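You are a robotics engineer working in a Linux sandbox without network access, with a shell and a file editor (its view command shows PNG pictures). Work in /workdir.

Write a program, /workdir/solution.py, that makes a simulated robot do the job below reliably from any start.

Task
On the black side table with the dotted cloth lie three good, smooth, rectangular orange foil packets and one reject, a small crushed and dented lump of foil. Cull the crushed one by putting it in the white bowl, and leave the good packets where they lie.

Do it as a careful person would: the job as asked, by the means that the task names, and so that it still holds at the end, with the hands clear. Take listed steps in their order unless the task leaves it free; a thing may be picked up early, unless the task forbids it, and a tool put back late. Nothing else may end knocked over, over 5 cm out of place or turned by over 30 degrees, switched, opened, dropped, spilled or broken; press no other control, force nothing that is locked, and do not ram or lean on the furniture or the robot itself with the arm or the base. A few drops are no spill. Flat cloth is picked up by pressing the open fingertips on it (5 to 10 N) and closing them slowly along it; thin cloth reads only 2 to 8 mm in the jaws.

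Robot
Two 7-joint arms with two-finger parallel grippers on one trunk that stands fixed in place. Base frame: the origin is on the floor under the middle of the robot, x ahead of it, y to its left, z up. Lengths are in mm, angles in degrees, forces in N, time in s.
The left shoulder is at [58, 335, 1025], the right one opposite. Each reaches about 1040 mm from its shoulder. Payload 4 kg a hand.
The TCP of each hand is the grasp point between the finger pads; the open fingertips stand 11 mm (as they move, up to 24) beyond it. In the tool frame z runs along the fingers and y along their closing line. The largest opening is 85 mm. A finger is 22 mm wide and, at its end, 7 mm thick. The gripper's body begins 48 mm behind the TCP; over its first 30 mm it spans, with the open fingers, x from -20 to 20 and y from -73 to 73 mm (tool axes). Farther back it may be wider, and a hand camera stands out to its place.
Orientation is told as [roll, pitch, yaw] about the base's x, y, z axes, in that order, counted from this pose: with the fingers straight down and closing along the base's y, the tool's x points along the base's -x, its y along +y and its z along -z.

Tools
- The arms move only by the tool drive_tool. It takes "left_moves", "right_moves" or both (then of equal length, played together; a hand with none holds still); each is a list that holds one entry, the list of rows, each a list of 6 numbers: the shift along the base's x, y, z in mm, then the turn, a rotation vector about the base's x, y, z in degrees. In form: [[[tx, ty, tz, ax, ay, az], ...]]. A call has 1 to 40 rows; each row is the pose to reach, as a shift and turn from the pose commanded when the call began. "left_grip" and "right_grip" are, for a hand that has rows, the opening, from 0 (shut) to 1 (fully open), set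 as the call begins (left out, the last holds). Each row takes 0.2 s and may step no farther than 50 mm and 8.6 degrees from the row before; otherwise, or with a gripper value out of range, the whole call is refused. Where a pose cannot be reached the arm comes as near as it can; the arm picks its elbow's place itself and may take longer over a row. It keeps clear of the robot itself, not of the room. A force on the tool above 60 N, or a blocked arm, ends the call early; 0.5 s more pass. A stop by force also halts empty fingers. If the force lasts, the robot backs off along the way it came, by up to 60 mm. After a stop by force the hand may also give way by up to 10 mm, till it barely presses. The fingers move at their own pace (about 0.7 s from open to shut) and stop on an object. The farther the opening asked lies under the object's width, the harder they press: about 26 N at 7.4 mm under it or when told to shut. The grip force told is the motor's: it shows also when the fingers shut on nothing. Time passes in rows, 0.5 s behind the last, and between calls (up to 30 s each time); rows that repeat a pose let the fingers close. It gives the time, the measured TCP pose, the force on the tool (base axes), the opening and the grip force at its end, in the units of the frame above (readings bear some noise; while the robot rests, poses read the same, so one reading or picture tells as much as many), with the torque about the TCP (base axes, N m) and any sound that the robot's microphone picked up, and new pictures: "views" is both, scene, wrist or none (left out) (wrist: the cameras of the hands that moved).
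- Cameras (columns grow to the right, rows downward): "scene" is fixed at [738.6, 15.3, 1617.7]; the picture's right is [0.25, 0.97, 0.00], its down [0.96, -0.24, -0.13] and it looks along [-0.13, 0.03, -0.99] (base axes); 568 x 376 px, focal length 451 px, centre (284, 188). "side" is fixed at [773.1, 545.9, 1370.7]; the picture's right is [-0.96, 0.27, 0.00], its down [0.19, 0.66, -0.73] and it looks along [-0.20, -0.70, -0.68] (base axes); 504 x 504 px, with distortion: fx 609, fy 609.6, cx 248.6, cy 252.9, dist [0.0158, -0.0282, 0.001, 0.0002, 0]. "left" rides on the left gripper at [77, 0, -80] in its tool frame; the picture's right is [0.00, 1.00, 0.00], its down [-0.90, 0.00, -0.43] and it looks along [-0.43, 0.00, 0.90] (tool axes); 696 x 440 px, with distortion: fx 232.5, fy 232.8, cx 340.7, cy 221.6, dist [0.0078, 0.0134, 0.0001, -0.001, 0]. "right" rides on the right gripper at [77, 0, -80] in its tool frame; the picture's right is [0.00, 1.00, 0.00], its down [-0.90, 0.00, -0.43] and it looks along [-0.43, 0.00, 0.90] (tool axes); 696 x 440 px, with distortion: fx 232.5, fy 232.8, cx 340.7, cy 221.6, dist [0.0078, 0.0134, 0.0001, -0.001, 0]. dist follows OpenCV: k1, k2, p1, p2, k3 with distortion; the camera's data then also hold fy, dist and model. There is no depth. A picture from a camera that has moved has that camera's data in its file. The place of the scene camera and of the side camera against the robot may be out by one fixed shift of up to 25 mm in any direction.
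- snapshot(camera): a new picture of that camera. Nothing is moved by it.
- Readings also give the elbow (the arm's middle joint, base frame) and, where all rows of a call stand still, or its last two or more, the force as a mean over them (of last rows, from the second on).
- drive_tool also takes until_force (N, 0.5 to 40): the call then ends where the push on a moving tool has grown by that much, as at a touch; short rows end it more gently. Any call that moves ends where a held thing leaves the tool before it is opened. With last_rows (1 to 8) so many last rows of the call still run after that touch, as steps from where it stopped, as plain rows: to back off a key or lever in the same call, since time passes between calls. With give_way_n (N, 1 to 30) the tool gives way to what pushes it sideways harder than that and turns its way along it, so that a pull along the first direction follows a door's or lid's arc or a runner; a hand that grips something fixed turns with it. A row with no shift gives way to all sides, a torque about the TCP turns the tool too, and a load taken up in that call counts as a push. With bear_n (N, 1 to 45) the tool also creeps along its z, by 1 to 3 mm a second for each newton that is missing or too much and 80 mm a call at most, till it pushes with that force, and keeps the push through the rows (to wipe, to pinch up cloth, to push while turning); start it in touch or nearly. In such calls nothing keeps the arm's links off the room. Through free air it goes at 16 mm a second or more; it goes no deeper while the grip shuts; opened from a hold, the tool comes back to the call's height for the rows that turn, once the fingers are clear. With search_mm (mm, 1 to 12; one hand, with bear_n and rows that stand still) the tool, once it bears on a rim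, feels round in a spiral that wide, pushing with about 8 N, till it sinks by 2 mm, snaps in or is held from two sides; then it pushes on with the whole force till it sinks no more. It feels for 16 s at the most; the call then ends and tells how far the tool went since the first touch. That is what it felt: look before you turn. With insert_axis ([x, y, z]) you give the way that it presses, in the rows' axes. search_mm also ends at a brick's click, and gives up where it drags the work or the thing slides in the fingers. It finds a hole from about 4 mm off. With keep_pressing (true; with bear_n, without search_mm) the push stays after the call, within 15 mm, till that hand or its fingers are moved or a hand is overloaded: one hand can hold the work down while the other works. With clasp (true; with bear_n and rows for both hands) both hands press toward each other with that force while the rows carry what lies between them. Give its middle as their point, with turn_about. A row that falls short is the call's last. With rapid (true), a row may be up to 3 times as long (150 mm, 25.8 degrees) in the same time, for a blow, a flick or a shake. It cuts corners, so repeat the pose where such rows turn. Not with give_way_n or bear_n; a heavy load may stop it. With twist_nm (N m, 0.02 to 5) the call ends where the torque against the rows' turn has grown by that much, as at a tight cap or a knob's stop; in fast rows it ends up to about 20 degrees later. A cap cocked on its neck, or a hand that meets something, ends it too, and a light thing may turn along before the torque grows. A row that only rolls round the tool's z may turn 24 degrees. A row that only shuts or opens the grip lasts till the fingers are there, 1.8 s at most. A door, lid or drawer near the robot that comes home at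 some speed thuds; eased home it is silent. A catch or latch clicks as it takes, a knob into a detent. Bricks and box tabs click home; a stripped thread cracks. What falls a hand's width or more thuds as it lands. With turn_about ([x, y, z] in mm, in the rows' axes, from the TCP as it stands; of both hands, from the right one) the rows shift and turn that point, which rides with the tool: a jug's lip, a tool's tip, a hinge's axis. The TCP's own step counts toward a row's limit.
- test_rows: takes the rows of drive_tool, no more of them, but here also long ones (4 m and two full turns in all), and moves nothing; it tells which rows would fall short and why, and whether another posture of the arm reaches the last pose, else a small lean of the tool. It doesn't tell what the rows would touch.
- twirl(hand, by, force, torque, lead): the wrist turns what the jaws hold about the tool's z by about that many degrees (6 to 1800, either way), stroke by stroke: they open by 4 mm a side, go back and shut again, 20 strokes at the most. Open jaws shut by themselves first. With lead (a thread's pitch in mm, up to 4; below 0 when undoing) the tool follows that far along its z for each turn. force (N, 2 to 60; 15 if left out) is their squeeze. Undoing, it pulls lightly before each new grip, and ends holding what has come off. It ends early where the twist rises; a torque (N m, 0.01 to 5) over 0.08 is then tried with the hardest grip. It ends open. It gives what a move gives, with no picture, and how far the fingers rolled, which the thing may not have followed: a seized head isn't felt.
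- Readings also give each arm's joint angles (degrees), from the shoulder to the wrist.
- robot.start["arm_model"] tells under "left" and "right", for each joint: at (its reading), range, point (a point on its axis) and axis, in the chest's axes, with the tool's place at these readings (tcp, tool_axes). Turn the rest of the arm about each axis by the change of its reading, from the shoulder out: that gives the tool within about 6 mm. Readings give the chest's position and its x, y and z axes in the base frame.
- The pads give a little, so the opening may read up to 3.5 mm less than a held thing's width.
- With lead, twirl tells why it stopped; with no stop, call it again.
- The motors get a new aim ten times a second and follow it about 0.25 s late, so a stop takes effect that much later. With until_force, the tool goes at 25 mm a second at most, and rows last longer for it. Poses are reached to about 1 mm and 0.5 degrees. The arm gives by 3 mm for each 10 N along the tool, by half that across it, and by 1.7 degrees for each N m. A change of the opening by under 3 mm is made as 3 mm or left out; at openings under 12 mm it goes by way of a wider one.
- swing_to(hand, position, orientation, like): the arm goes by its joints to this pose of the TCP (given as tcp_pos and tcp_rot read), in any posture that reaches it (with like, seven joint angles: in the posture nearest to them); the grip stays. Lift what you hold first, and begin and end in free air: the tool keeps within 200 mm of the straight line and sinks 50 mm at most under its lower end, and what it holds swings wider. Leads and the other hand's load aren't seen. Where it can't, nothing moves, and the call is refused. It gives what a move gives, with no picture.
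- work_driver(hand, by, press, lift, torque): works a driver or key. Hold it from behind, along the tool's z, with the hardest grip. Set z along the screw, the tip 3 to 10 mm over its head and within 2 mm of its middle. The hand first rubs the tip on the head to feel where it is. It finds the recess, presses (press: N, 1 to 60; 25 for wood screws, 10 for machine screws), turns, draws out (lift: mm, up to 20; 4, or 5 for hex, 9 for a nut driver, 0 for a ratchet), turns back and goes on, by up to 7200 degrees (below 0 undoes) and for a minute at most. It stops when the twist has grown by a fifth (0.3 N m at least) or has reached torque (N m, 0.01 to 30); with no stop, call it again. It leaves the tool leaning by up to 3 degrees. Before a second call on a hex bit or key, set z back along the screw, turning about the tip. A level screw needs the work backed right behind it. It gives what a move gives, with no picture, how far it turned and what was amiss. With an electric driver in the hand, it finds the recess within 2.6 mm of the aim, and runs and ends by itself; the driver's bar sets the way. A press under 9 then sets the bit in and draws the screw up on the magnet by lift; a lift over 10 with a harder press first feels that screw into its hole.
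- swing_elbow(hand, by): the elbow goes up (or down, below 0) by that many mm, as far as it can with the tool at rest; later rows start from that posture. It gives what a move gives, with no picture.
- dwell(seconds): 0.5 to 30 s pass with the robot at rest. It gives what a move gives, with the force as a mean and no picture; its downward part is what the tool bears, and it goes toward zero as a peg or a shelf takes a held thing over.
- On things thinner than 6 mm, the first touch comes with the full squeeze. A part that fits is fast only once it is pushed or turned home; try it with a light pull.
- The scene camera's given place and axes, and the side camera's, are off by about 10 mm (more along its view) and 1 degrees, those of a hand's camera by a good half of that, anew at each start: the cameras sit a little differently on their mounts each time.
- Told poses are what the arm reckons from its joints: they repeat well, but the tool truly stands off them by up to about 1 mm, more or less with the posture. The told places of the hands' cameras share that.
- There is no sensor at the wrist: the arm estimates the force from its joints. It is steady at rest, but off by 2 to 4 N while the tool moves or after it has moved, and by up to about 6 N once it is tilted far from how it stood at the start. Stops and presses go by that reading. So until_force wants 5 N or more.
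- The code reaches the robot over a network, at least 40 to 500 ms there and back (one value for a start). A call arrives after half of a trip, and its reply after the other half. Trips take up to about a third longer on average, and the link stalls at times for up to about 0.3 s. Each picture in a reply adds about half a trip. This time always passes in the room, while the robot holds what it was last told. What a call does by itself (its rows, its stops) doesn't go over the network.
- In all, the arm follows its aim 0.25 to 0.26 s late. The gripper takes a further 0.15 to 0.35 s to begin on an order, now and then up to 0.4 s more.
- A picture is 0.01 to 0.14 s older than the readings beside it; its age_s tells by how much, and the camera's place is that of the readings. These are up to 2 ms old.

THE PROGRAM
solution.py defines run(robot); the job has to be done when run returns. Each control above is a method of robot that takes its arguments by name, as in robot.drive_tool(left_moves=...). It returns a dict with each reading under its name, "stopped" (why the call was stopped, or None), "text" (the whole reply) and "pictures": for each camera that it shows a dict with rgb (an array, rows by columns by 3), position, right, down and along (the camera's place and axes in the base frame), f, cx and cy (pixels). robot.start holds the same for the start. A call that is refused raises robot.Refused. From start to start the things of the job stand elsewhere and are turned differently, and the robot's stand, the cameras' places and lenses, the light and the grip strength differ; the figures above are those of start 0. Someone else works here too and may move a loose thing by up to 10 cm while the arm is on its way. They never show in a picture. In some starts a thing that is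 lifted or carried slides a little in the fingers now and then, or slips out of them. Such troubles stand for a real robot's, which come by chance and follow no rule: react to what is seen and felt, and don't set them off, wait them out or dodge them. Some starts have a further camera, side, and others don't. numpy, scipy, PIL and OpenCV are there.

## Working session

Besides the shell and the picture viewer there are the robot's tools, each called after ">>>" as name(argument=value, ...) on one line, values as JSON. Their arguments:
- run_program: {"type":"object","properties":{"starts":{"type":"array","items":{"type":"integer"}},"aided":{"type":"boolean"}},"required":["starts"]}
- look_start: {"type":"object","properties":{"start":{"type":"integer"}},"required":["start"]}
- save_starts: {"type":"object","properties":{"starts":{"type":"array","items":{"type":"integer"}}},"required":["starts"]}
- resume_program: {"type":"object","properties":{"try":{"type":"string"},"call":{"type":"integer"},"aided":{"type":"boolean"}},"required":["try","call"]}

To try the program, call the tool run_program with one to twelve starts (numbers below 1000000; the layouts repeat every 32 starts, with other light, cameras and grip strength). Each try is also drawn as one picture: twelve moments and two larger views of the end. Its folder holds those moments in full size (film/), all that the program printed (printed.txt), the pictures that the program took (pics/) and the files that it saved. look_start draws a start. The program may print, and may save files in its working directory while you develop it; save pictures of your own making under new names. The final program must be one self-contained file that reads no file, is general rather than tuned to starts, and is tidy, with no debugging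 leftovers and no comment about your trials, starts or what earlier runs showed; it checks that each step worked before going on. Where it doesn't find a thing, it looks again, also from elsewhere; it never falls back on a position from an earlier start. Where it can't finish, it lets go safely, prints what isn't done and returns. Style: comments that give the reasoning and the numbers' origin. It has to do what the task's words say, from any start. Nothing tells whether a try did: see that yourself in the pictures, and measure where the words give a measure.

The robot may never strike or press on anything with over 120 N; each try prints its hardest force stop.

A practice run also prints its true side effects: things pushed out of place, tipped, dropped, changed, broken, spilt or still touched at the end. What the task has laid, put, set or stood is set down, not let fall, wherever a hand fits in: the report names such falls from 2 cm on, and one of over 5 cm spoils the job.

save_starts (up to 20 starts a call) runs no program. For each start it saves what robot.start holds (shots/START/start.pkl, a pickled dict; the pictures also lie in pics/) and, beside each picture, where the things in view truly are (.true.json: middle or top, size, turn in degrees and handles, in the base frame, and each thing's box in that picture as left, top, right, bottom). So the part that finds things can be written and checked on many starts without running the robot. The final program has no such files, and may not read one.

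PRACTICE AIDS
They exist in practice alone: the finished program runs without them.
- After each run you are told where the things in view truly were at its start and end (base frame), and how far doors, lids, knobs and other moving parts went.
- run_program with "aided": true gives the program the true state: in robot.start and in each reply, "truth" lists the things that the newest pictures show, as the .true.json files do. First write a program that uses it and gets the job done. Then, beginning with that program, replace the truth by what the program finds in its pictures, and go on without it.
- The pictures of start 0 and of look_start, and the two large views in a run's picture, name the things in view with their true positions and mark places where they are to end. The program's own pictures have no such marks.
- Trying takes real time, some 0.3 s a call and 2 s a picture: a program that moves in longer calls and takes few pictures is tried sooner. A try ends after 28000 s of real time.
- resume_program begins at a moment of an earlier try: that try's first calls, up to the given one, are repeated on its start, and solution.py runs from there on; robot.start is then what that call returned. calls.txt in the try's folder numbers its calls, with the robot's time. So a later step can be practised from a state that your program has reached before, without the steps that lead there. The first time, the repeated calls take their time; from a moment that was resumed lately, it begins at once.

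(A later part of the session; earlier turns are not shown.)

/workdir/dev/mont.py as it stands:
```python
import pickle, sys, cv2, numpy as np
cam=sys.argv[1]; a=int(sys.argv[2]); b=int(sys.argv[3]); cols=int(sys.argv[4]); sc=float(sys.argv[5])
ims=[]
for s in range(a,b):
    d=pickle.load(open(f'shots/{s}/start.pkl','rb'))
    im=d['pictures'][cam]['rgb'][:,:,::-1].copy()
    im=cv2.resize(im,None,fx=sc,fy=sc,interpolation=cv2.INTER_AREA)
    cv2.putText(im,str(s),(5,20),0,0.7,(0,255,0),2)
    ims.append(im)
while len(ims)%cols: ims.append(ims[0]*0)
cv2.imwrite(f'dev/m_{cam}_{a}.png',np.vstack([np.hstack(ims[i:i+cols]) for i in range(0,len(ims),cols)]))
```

View /workdir/dev/m_scene_0.png

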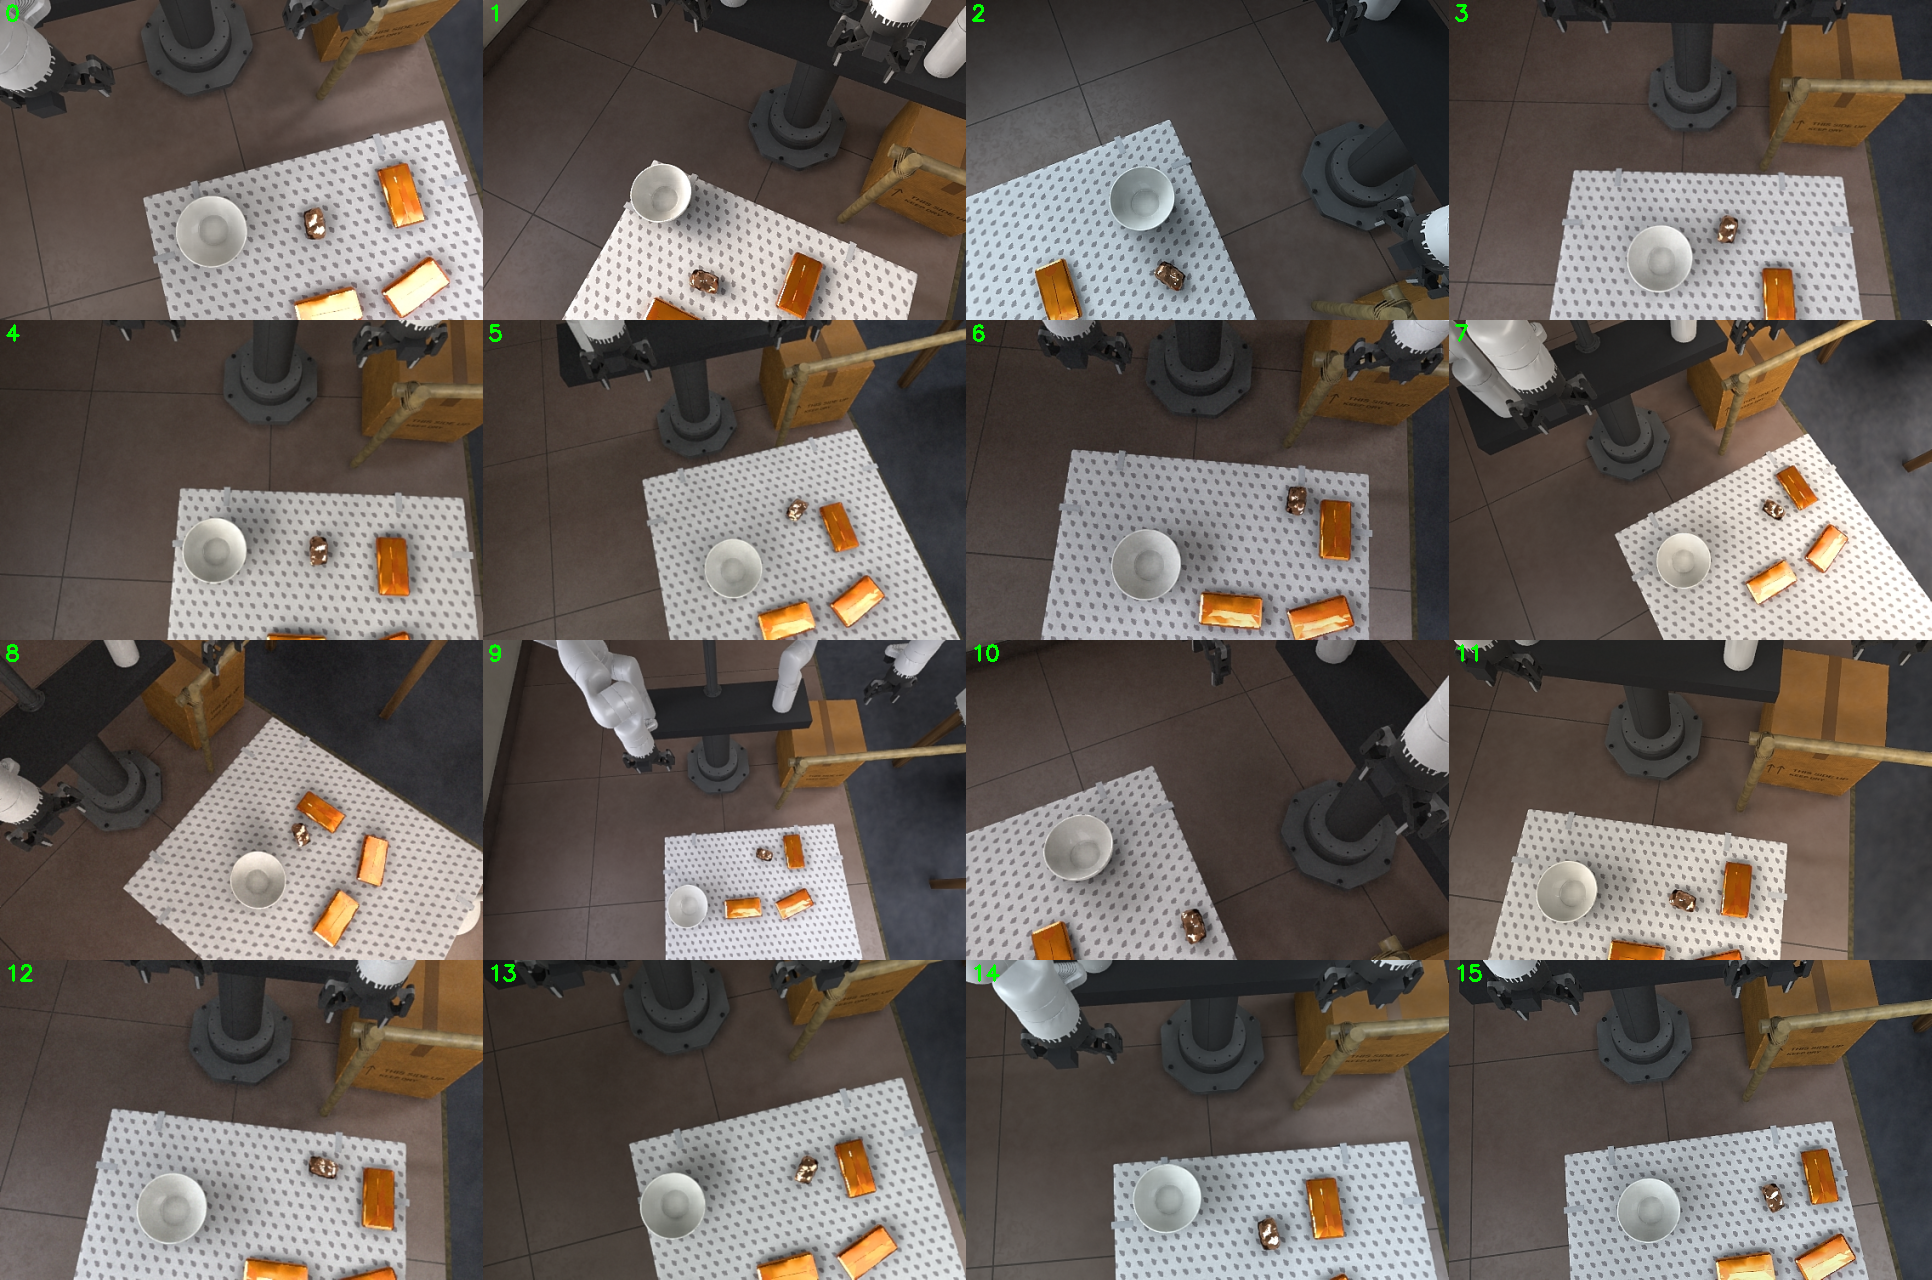

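View /workdir/dev/m_scene_16.png

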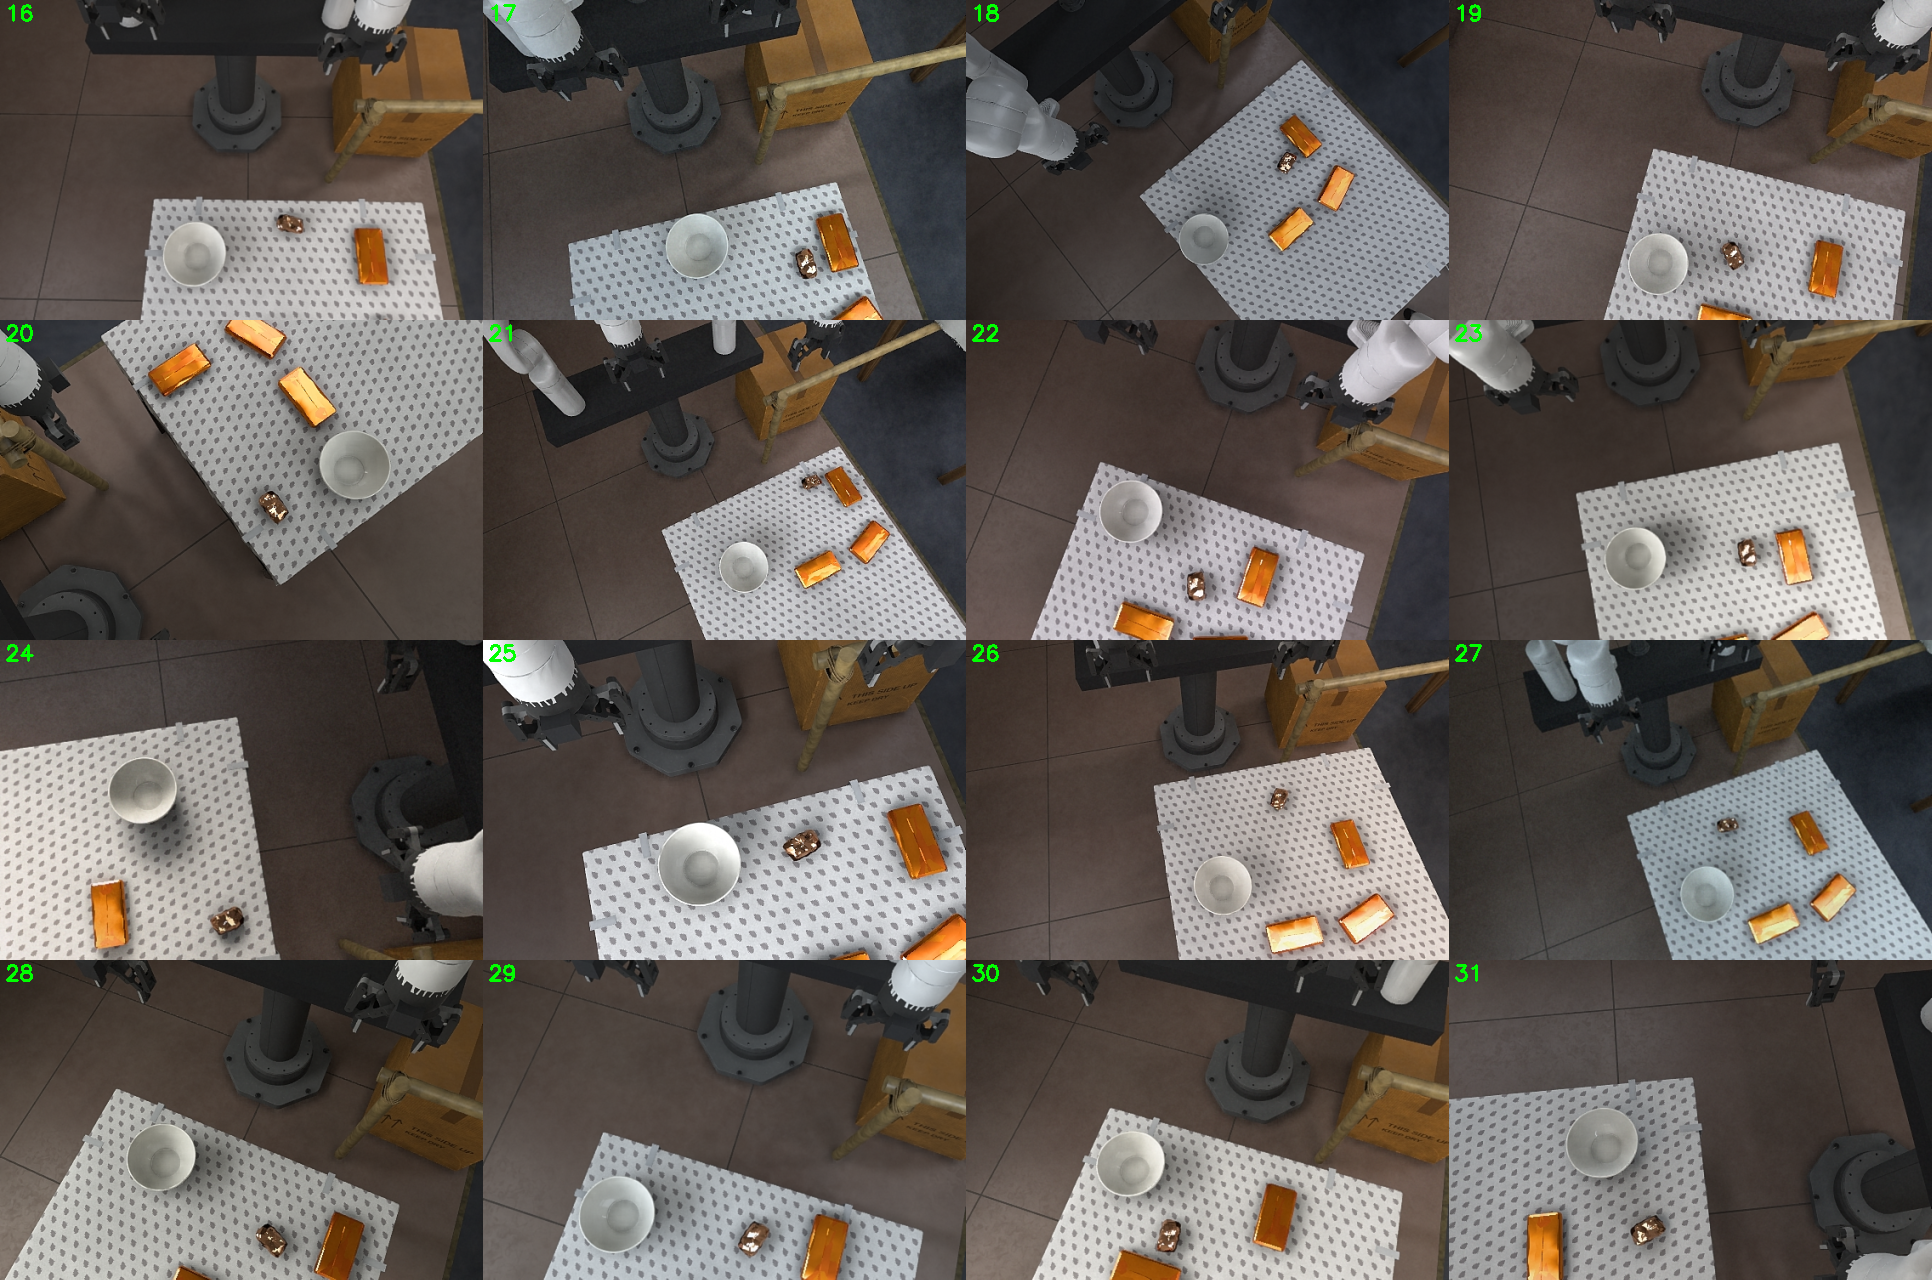

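View /workdir/dev/m_left_0.png

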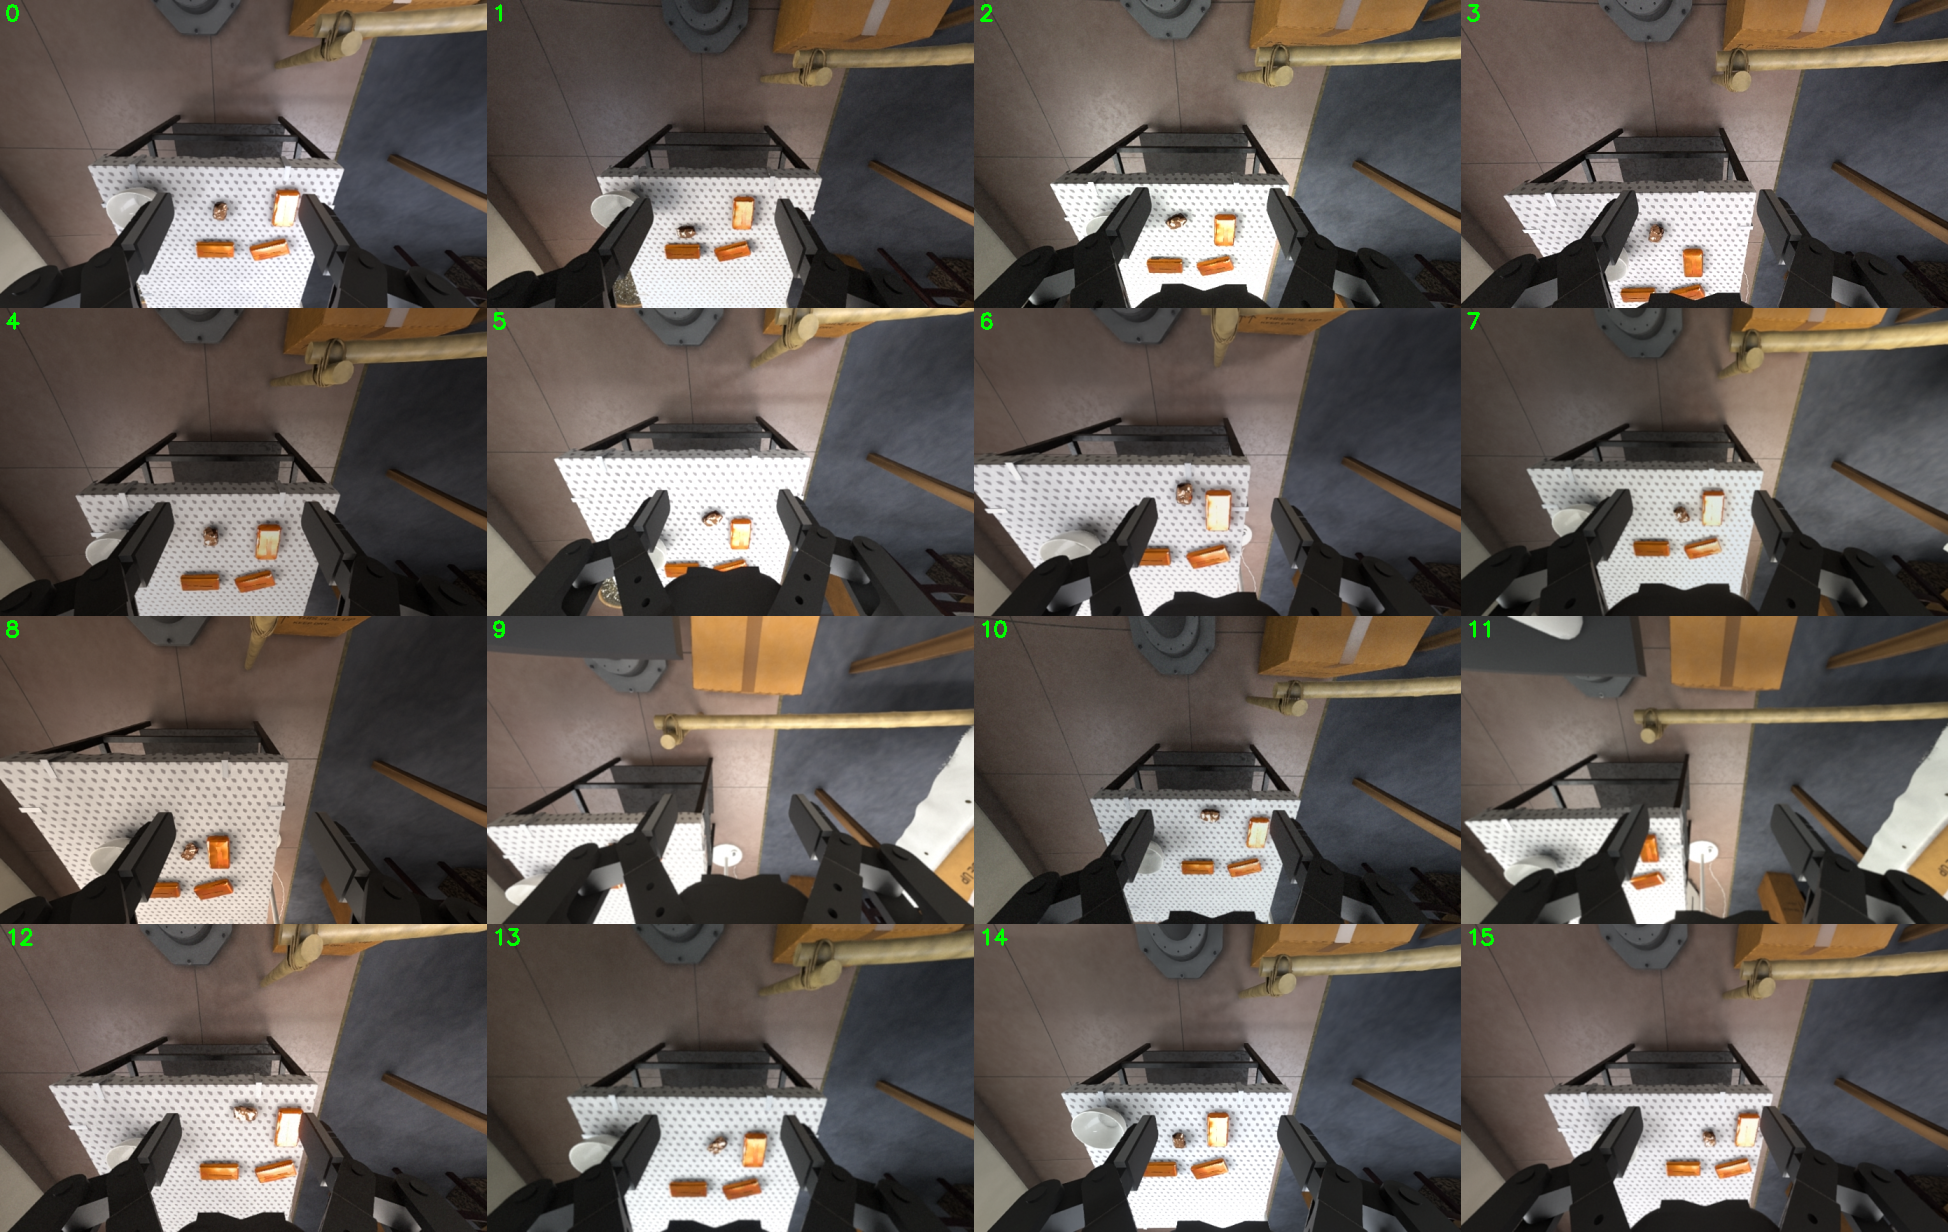

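```bash
cd /workdir; cat > dev/common.py <<'E'
import pickle, json, glob, os, numpy as np
from scipy.spatial.transform import Rotation as Ro
def load(s):
    d=pickle.load(open(f'/workdir/shots/{s}/start.pkl','rb'))
    th={}
    for f in glob.glob(f'/workdir/shots/{s}/pics/*.true.json'):
        for t in json.load(open(f))['things']: th[t['name']]=t
    return d,th
E
cat > dev/reach.py <<'E'
from common import *
def tilt(sh,p,L=730):
    for t in range(0,90):
        d=p[:2]-sh[:2]; r=np.hypot(*d)
        w=np.hypot(r-309.5*np.sin(np.radians(t)),p[2]+309.5*np.cos(np.radians(t))-sh[2])
        if w<L: return t
    return 99
for s in range(32):
    d,th=load(s)
    w=np.array(th['crumpled foil wad']['centre']);b=np.array(th['rag bowl']['centre']); yaw=th['crumpled foil wad']['yaw']
    w[2]=725;b[2]=745
    o=f'{s:2d} '
    for sh in ([58,335,1025],[58,-335,1025]):
        sh=np.array(sh,float)
        az=np.degrees(np.arctan2(*(w-sh)[[1,0]]))
        o+=f'| wad tilt {tilt(sh,w):2d} off {(yaw-az+90)%180-90:4.0f} bowl tilt {tilt(sh,b):2d} '
    for h in('left','right'):
        p=d['pictures'][h]; A=np.array(d['arm_model'][h]['tool_axes'])
        o+=f" {np.round(A@(p['position']-d[h+'_tcp_pos']))} {np.round(A@p['along'],2)}"
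    print(o)
E
cd dev; python3 reach.py
```

```text
 0 | wad tilt  9 off    6 bowl tilt 16 | wad tilt 35 off  -40 bowl tilt  6  [ 77.  -0. -79.] [-0.43 -0.    0.9 ] [ 77.  -0. -81.] [-0.43 -0.    0.9 ]
 1 | wad tilt 36 off  -61 bowl tilt 30 | wad tilt 30 off   75 bowl tilt  0  [ 77.  -0. -80.] [-0.43 -0.    0.9 ] [ 76.  -0. -81.] [-0.43 -0.    0.9 ]
 2 | wad tilt 18 off  -42 bowl tilt 30 | wad tilt 36 off  -88 bowl tilt 19  [ 77.  -0. -80.] [-0.43 -0.    0.9 ] [ 77.  -0. -81.] [-0.43 -0.    0.9 ]
 3 | wad tilt 20 off   -1 bowl tilt 50 | wad tilt 39 off  -45 bowl tilt 40  [ 76.   0. -80.] [-0.43 -0.    0.9 ] [ 77.  -0. -81.] [-0.43 -0.    0.9 ]
 4 | wad tilt 19 off   16 bowl tilt 44 | wad tilt 36 off  -29 bowl tilt 19  [ 77.  -0. -80.] [-0.43  0.    0.9 ] [ 77.  -0. -81.] [-0.43  0.    0.9 ]
 5 | wad tilt 10 off  -43 bowl tilt 52 | wad tilt 40 off  -88 bowl tilt 41  [ 77.  -0. -80.] [-0.43 -0.    0.9 ] [ 76.   0. -81.] [-0.43 -0.    0.9 ]
 6 | wad tilt  0 off   -2 bowl tilt 31 | wad tilt 32 off  -51 bowl tilt 26  [ 77.  -0. -80.] [-0.43 -0.    0.9 ] [ 76.  -0. -81.] [-0.43 -0.    0.9 ]
 7 | wad tilt  0 off   29 bowl tilt 17 | wad tilt 43 off  -17 bowl tilt  8  [ 76.  -0. -80.] [-0.43  0.    0.9 ] [ 76.   0. -81.] [-0.43 -0.    0.9 ]
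 8 | wad tilt 28 off  -22 bowl tilt 35 | wad tilt 99 off  -63 bowl tilt 35  [ 76.   0. -80.] [-0.43 -0.    0.9 ] [ 76.  -0. -81.] [-0.43  0.    0.9 ]
 9 | wad tilt  0 off   81 bowl tilt 99 | wad tilt 26 off   32 bowl tilt 33  [ 77.  -0. -80.] [-0.43 -0.    0.9 ] [ 76.  -0. -81.] [-0.43 -0.    0.9 ]
10 | wad tilt  0 off  -86 bowl tilt 35 | wad tilt 24 off   43 bowl tilt 29  [ 77.  -0. -80.] [-0.43  0.    0.9 ] [ 77.   0. -81.] [-0.43  0.    0.9 ]
11 | wad tilt  3 off   81 bowl tilt 21 | wad tilt 47 off   36 bowl tilt 17  [ 76.  -1. -80.] [-0.43 -0.    0.9 ] [ 76.  -0. -81.] [-0.43 -0.    0.9 ]
12 | wad tilt  0 off   83 bowl tilt 26 | wad tilt 30 off   34 bowl tilt 18  [ 77.  -0. -80.] [-0.43  0.    0.9 ] [ 76.  -0. -81.] [-0.43 -0.    0.9 ]
13 | wad tilt 10 off  -31 bowl tilt 33 | wad tilt 45 off  -75 bowl tilt 13  [ 76.  -1. -80.] [-0.43  0.    0.9 ] [ 76.  -0. -81.] [-0.43  0.    0.9 ]
14 | wad tilt 12 off   26 bowl tilt 17 | wad tilt 20 off  -22 bowl tilt  0  [ 77.   0. -80.] [-0.43  0.    0.9 ] [ 76.   0. -81.] [-0.43  0.    0.9 ]
15 | wad tilt 10 off   13 bowl tilt 20 | wad tilt 99 off  -28 bowl tilt 22  [ 77.  -0. -80.] [-0.43 -0.    0.9 ] [ 77.  -0. -81.] [-0.43 -0.    0.9 ]
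16 | wad tilt  0 off  -87 bowl tilt 24 | wad tilt 19 off   41 bowl tilt 12  [ 77.  -0. -79.] [-0.43  0.    0.9 ] [ 77.   0. -81.] [-0.43  0.    0.9 ]
17 | wad tilt 11 off    3 bowl tilt  4 | wad tilt 99 off  -39 bowl tilt  8  [ 77.  -0. -80.] [-0.43  0.    0.9 ] [ 77.  -0. -81.] [-0.43 -0.    0.9 ]
18 | wad tilt 12 off  -64 bowl tilt 42 | wad tilt 44 off   71 bowl tilt 14  [ 77.  -0. -80.] [-0.43  0.    0.9 ] [ 77.  -0. -81.] [-0.43  0.    0.9 ]
19 | wad tilt 21 off   60 bowl tilt 55 | wad tilt 27 off   14 bowl tilt 27  [ 75.  -0. -77.] [-0.43  0.    0.9 ] [ 76.  -0. -81.] [-0.43  0.    0.9 ]
20 | wad tilt 17 off  -57 bowl tilt 65 | wad tilt  0 off   72 bowl tilt 32  [ 76.  -0. -80.] [-0.43 -0.    0.9 ] [ 77.  -0. -81.] [-0.43 -0.    0.9 ]
21 | wad tilt  0 off   85 bowl tilt 33 | wad tilt 51 off   41 bowl tilt 33  [ 77.  -0. -80.] [-0.43 -0.    0.9 ] [ 76.  -0. -81.] [-0.43 -0.    0.9 ]
22 | wad tilt 34 off   37 bowl tilt 27 | wad tilt 52 off   -5 bowl tilt  8  [ 77.  -0. -80.] [-0.43  0.    0.9 ] [ 77.   0. -81.] [-0.43  0.    0.9 ]
23 | wad tilt 25 off   10 bowl tilt 37 | wad tilt 57 off  -33 bowl tilt 18  [ 77.  -1. -80.] [-0.43  0.    0.9 ] [ 76.  -0. -81.] [-0.43  0.    0.9 ]
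24 | wad tilt  0 off   22 bowl tilt 36 | wad tilt 38 off  -25 bowl tilt 30  [ 77.  -0. -80.] [-0.43  0.    0.9 ] [ 77.   0. -81.] [-0.43  0.    0.9 ]
25 | wad tilt  0 off  -62 bowl tilt  2 | wad tilt 17 off   66 bowl tilt  0  [ 77.  -0. -80.] [-0.43 -0.    0.9 ] [ 77.  -0. -81.] [-0.43 -0.    0.9 ]
26 | wad tilt  0 off  -17 bowl tilt 73 | wad tilt 16 off  -69 bowl tilt 40  [ 77.  -0. -80.] [-0.43 -0.    0.9 ] [ 76.  -0. -81.] [-0.43 -0.    0.9 ]
27 | wad tilt  6 off  -76 bowl tilt 55 | wad tilt 13 off   53 bowl tilt 35  [ 76.  -0. -80.] [-0.43  0.    0.9 ] [ 76.  -0. -81.] [-0.43  0.    0.9 ]
28 | wad tilt  3 off   75 bowl tilt  9 | wad tilt 41 off   29 bowl tilt  0  [ 77.  -0. -80.] [-0.43 -0.    0.9 ] [ 76.  -0. -81.] [-0.43 -0.    0.9 ]
29 | wad tilt 11 off   -8 bowl tilt 37 | wad tilt 41 off  -53 bowl tilt 22  [ 77.  -0. -80.] [-0.43 -0.    0.9 ] [ 77.   0. -81.] [-0.43 -0.    0.9 ]
30 | wad tilt 32 off   31 bowl tilt 25 | wad tilt 23 off  -14 bowl tilt  0  [ 75.   0. -77.] [-0.43  0.    0.9 ] [ 77.  -0. -81.] [-0.43  0.    0.9 ]
31 | wad tilt  8 off   41 bowl tilt 37 | wad tilt 22 off   -8 bowl tilt 21  [ 77.  -0. -80.] [-0.43 -0.    0.9 ] [ 76.  -0. -81.] [-0.43 -0.    0.9 ]
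```

```bash
cd /workdir; python3 dev/mont.py side 0 20 5 0.75
```

```text
(no output)
```

View /workdir/dev/m_side_0.png

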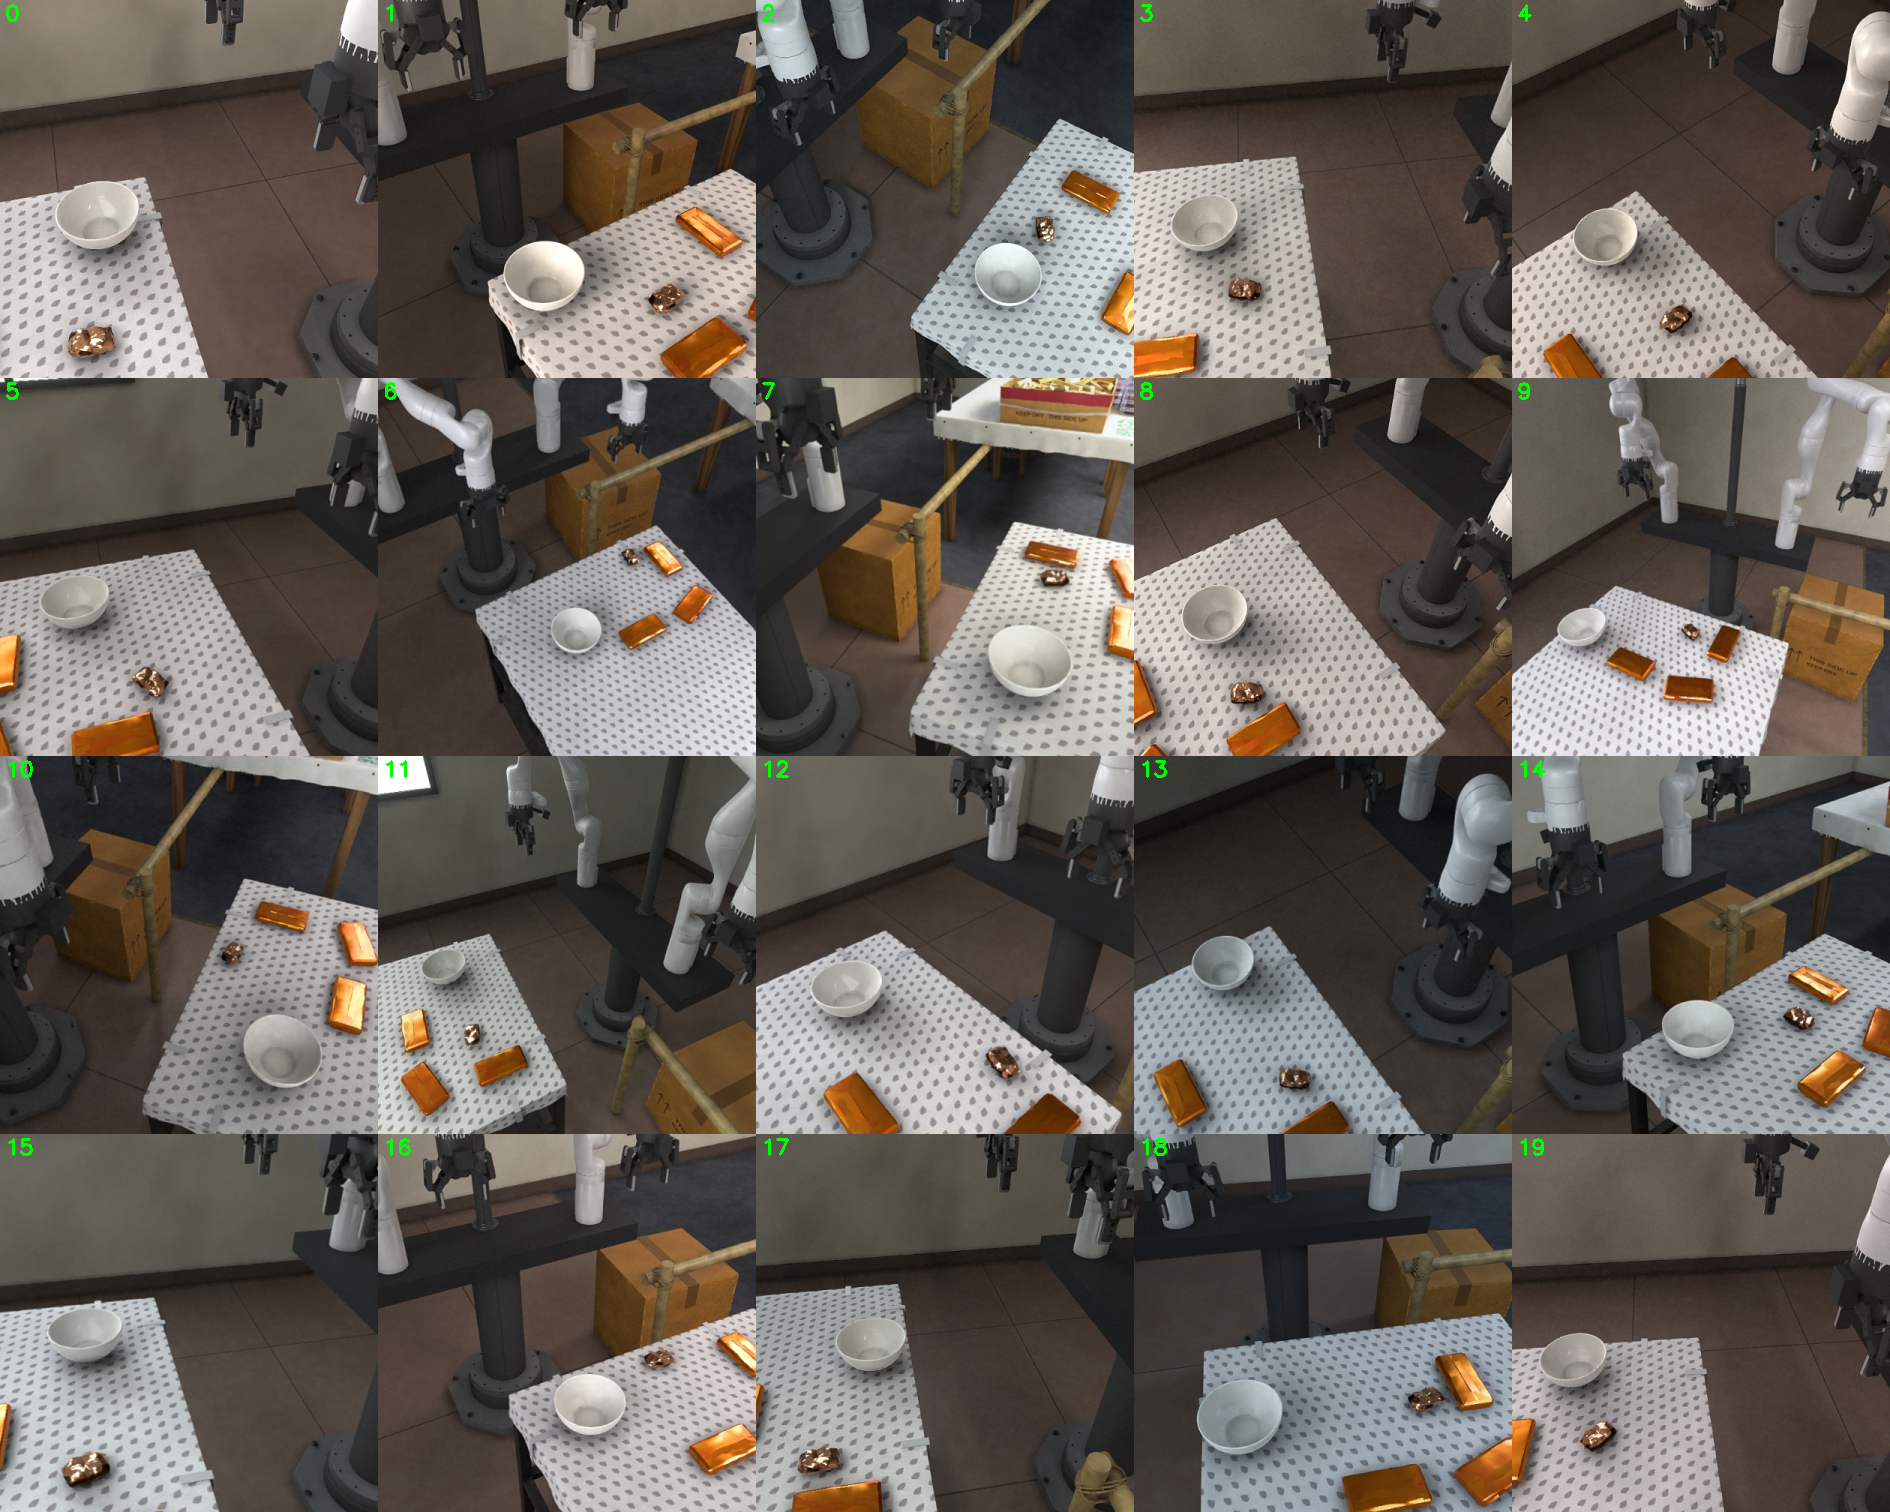

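```bash
cd /workdir/dev; cat > t1.py <<'E'
from common import *
import cv2
for s in list(range(0,40,3))+[11,25]:
    d,th=load(s); print(s,d['left_joint angles'],d['right_joint angles'],d['left_tcp_rot'])
ims=[]
for s,h in [(0,'left'),(5,'left'),(8,'left'),(0,'right')]:
    d,th=load(s); im=d['pictures'][h]['rgb'][200:440,130:560,::-1]
    im=(255*(im/255.)**0.6).astype(np.uint8)
    ims.append(cv2.resize(im,None,fx=2.2,fy=2.2,interpolation=cv2.INTER_CUBIC))
cv2.imwrite('a.png',np.vstack([np.hstack(ims[:2]),np.hstack(ims[2:])]))
def ray(p,u,v):
    return p['position'],p['along']+p['right']*(u-p['cx'])/p['f']+p['down']*(v-p['cy'])/p['f']
def tri(rs):
    A=np.zeros((3,3));b=np.zeros(3)
    for o,r in rs:
        r=r/np.linalg.norm(r);M=np.eye(3)-np.outer(r,r);A+=M;b+=M@o
    return np.linalg.solve(A,b)
d,_=load(0);P=d['pictures']
print('post top',tri([ray(P['left'],503,62),ray(P['scene'],440,10)]))
d,_=load(11);P=d['pictures']
print('post top',tri([ray(P['left'],(1648-1461)/.7,(735-616)/.7),ray(P['scene'],(1767-1449)/.85,(742-640)/.85),ray(P['side'],(637-378)/.75,(1025-756)/.75)]))
E
python3 t1.py
```

```text
0 [-16.3, 28.5, -49.8, 81.9, 21.7, 79.5, 146.0] [-10.9, 30.5, -46.8, 80.0, 22.1, 78.9, 143.8] [0.0, 0.0, 0.0]
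3 [-28.7, 29.4, -59.9, 90.6, 26.0, 75.3, 145.3] [-16.5, 29.6, -51.0, 82.7, 23.0, 78.5, 144.5] [0.1, 0.0, 0.0]
6 [-48.9, 46.7, -84.2, 88.5, 46.5, 86.8, 144.0] [2.6, 33.3, -35.1, 76.4, 19.1, 76.1, 142.2] [0.0, 0.0, 0.0]
9 [-41.3, 5.8, 2.8, 97.5, -0.3, 76.8, -135.8] [-17.0, 29.8, -54.3, 78.2, 23.9, 84.0, 143.8] [0.0, 0.0, -0.1]
12 [-18.7, 22.6, -40.9, 89.9, 15.3, 73.3, 155.7] [21.5, 23.8, -17.7, 78.4, 7.2, 78.9, 140.8] [0.1, 0.1, -0.2]
15 [134.5, -44.6, 79.3, 88.6, 44.3, 98.4, 128.8] [7.7, 22.3, -32.4, 82.1, 12.0, 79.0, 139.5] [0.0, 0.0, 0.0]
18 [-1.4, 20.4, -21.4, 80.1, 7.4, 80.9, 160.1] [-23.6, 32.3, -57.4, 90.9, 28.2, 72.4, 141.4] [0.0, 0.0, 0.0]
21 [30.7, 23.8, 58.5, 87.1, -20.4, 80.5, -150.9] [37.3, 16.1, -7.1, 80.8, 2.0, 83.3, 135.6] [0.1, -0.1, 0.0]
24 [-14.8, 22.8, -39.4, 83.9, 14.5, 78.6, 154.8] [16.1, 21.9, -23.5, 74.7, 8.6, 85.0, 141.2] [0.0, 0.1, -0.1]
27 [3.8, 19.5, -33.4, 82.7, 10.7, 81.0, 142.7] [-11.2, 32.1, -49.0, 80.9, 24.3, 77.9, 141.7] [0.0, 0.0, -0.1]
30 [13.8, 19.3, -22.3, 76.7, 7.3, 85.4, 144.4] [29.7, 27.6, 51.8, 89.3, -22.3, 74.0, -154.9] [0.1, 0.0, 0.0]
33 [-3.0, 32.3, -41.7, 75.4, 21.1, 80.1, 142.2] [28.5, 26.8, 52.8, 93.2, -22.3, 71.1, -151.4] [0.0, 0.1, 0.0]
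36 [-10.0, 25.9, -35.2, 89.1, 15.6, 69.9, 152.2] [-36.0, 34.8, -78.1, 85.5, 34.2, 86.8, 138.3] [0.0, 0.0, 0.0]
39 [30.2, 30.8, 57.6, 81.8, -26.0, 81.3, -152.5] [6.8, 20.3, -32.4, 77.6, 10.7, 85.0, 141.5] [0.0, -0.1, 0.0]
11 [-53.3, 5.3, -1.2, 94.4, 0.1, 80.3, -127.9] [6.9, 19.5, -30.8, 78.3, 9.9, 84.9, 142.9] [0.0, 0.0, 0.0]
25 [-28.1, 32.9, -48.1, 82.3, 24.7, 75.6, 158.5] [0.9, 33.8, -39.5, 73.5, 21.0, 79.8, 140.9] [0.0, -0.1, 0.0]
post top [369.76634304 412.83423417 790.36631473]
post top [300.67305571 455.94533605 709.25315063]
```

View /workdir/dev/a.png

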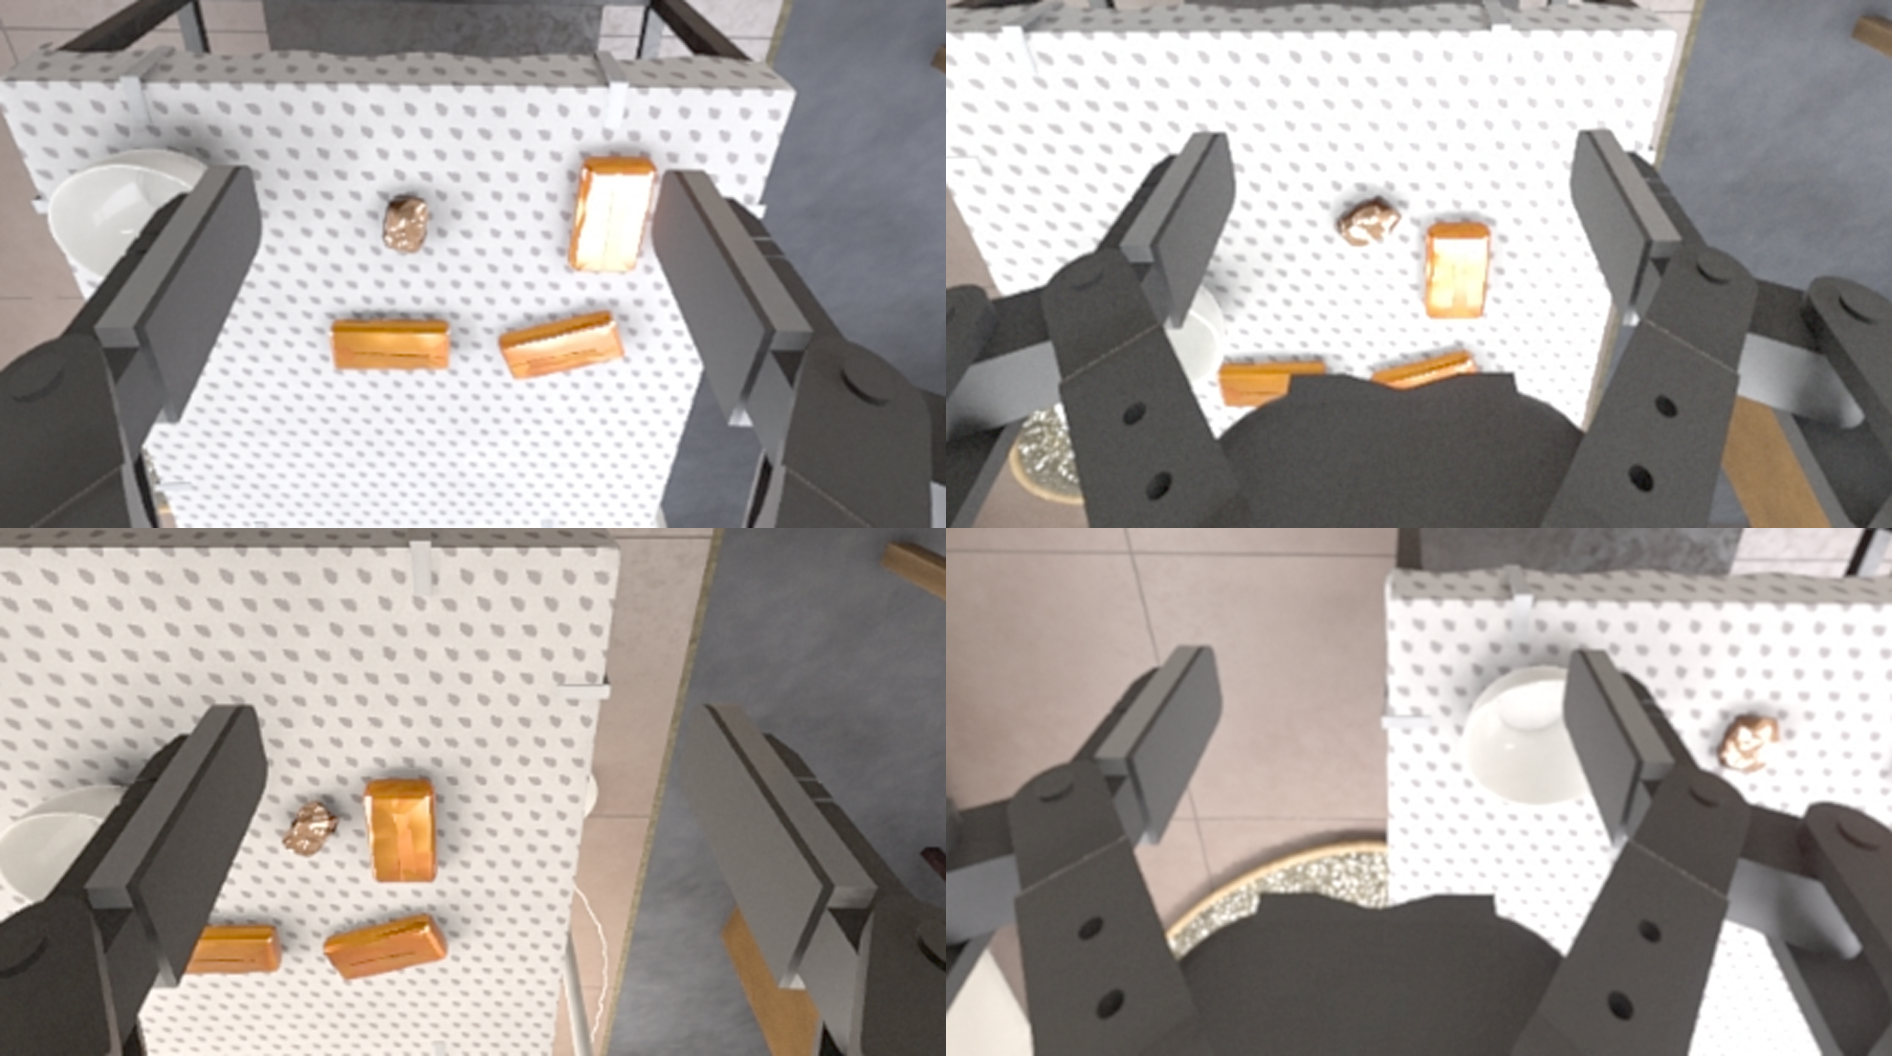

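```bash
cd /workdir; cat > solution.py <<'E'
import numpy as np, pickle
from scipy.spatial.transform import Rotation as Ro
R0=np.diag([-1.,1,-1])
SH={'left':np.array([58,335,1025.]),'right':np.array([58,-335,1025.])}
def rot(rpy): return Ro.from_euler('xyz',rpy,degrees=True).as_matrix()@R0
def rpy(R): return Ro.from_matrix(R@R0).as_euler('xyz',degrees=True).tolist()
def lean(az,t):
    a,t=np.radians([az,t]); r=np.array([np.cos(a),np.sin(a),0]); up=np.array([0,0,1.])
    z=r*np.sin(t)-up*np.cos(t); x=r*np.cos(t)+up*np.sin(t)
    return np.column_stack([x,np.cross(z,x),z])
def run(robot):
    S={'r':robot.start}; log=[]
    def keep(r,tag):
        S['r']=r; log.append((tag,r)); pickle.dump(log,open('log.pkl','wb'))
        print('==',tag,r['stopped'],{k:v for k,v in r.items() if k.startswith(h) or k=='clock'})
    def rows(p,R,step=30):
        p0=np.array(S['r'][h+'_tcp_pos']);Ra=rot(S['r'][h+'_tcp_rot'])
        rv=Ro.from_matrix(R@Ra.T).as_rotvec(degrees=True); d=p-p0
        n=int(max(1,np.ceil(np.linalg.norm(d)/step),np.ceil(np.linalg.norm(rv)/7)))
        return [(np.r_[d,rv]*(i+1)/n).tolist() for i in range(n)]
    def go(p,R,tag,views='wrist',step=30,hold=1,**k):
        rr=rows(p,R,step); rr+=[rr[-1]]*hold
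        r=robot.drive_tool(**{h+'_moves':[rr]},views=views,**k); keep(r,tag); return r
    T={t['name']:t for t in robot.start['truth']} if isinstance(robot.start['truth'],list) else robot.start['truth']
    print(robot.start['truth'])
    w=np.array(T['crumpled foil wad']['centre']);b=np.array(T['rag bowl']['centre']);yaw=T['crumpled foil wad']['yaw']
    h='left'
    az=lambda p: np.degrees(np.arctan2(p[1]-SH[h][1],p[0]-SH[h][0]))
    p=np.array([680,150,950.]);R=lean(az(p),25)
    r=robot.swing_to(hand=h,position=p.tolist(),orientation=rpy(R),like=[-az(p),30,0,80,0,50,0]); keep(r,'swing'); print(r['text'])
    for t in (0,20,40):
      for L in (700,715,725,730,734,740):
        R=lean(-15,t); wz=740-309.5*R[2,2]; rr=np.sqrt(L**2-(wz-1025)**2)+309.5*np.sin(np.radians(t))
        q=np.array([58+rr*np.cos(np.radians(-15)),335+rr*np.sin(np.radians(-15)),740])
        r=robot.test_rows(left_moves=[rows(q,R)]); print(t,L,r)
    m=(w+b)/2; R=lean(az(m),30)
    go(np.r_[m[:2]-0.12*(m[:2]-SH[h][:2]),900],R,'survey1',views='both')
    go(np.r_[w[:2]-0.08*(m[:2]-SH[h][:2]),860],R,'survey2')
    a=az(w)+(yaw-az(w)+90)%180-90
    R=lean(a,25); g=np.r_[w[:2],702+3+11*np.sin(np.radians(25))]-R[:,2]*21+np.r_[R[:2,2]*10,0]
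    go(g-70*R[:,2],R,'hover',views='both')
    go(g,R,'down',step=10,until_force=8,views='both')
    for o in (62,56,52,48,44):
        go(g,R,f'close{o}',hold=3,left_grip=o/85,views='none' if o>44 else 'both')
    go(g+[0,0,100],R,'lift',views='both')
    R=lean(az(b),52)
    go(np.r_[b[:2],830],R,'over',views='both')
    go(np.r_[b[:2],790],R,'over2',views='both')
    r=go(np.r_[b[:2],745],R,'in',step=5,until_force=5,views='both'); print(r['text'])
    p=np.array(r[h+'_tcp_pos'])
    r=go(p,R,'open',hold=3,left_grip=62/85,views='both'); print(r['text'])
    go(p+[0,0,80],R,'up',step=15,views='both')
    go(p+[-80,30,140],lean(az(b),40),'up2',views='both')
E
```

```text
(no output)
```

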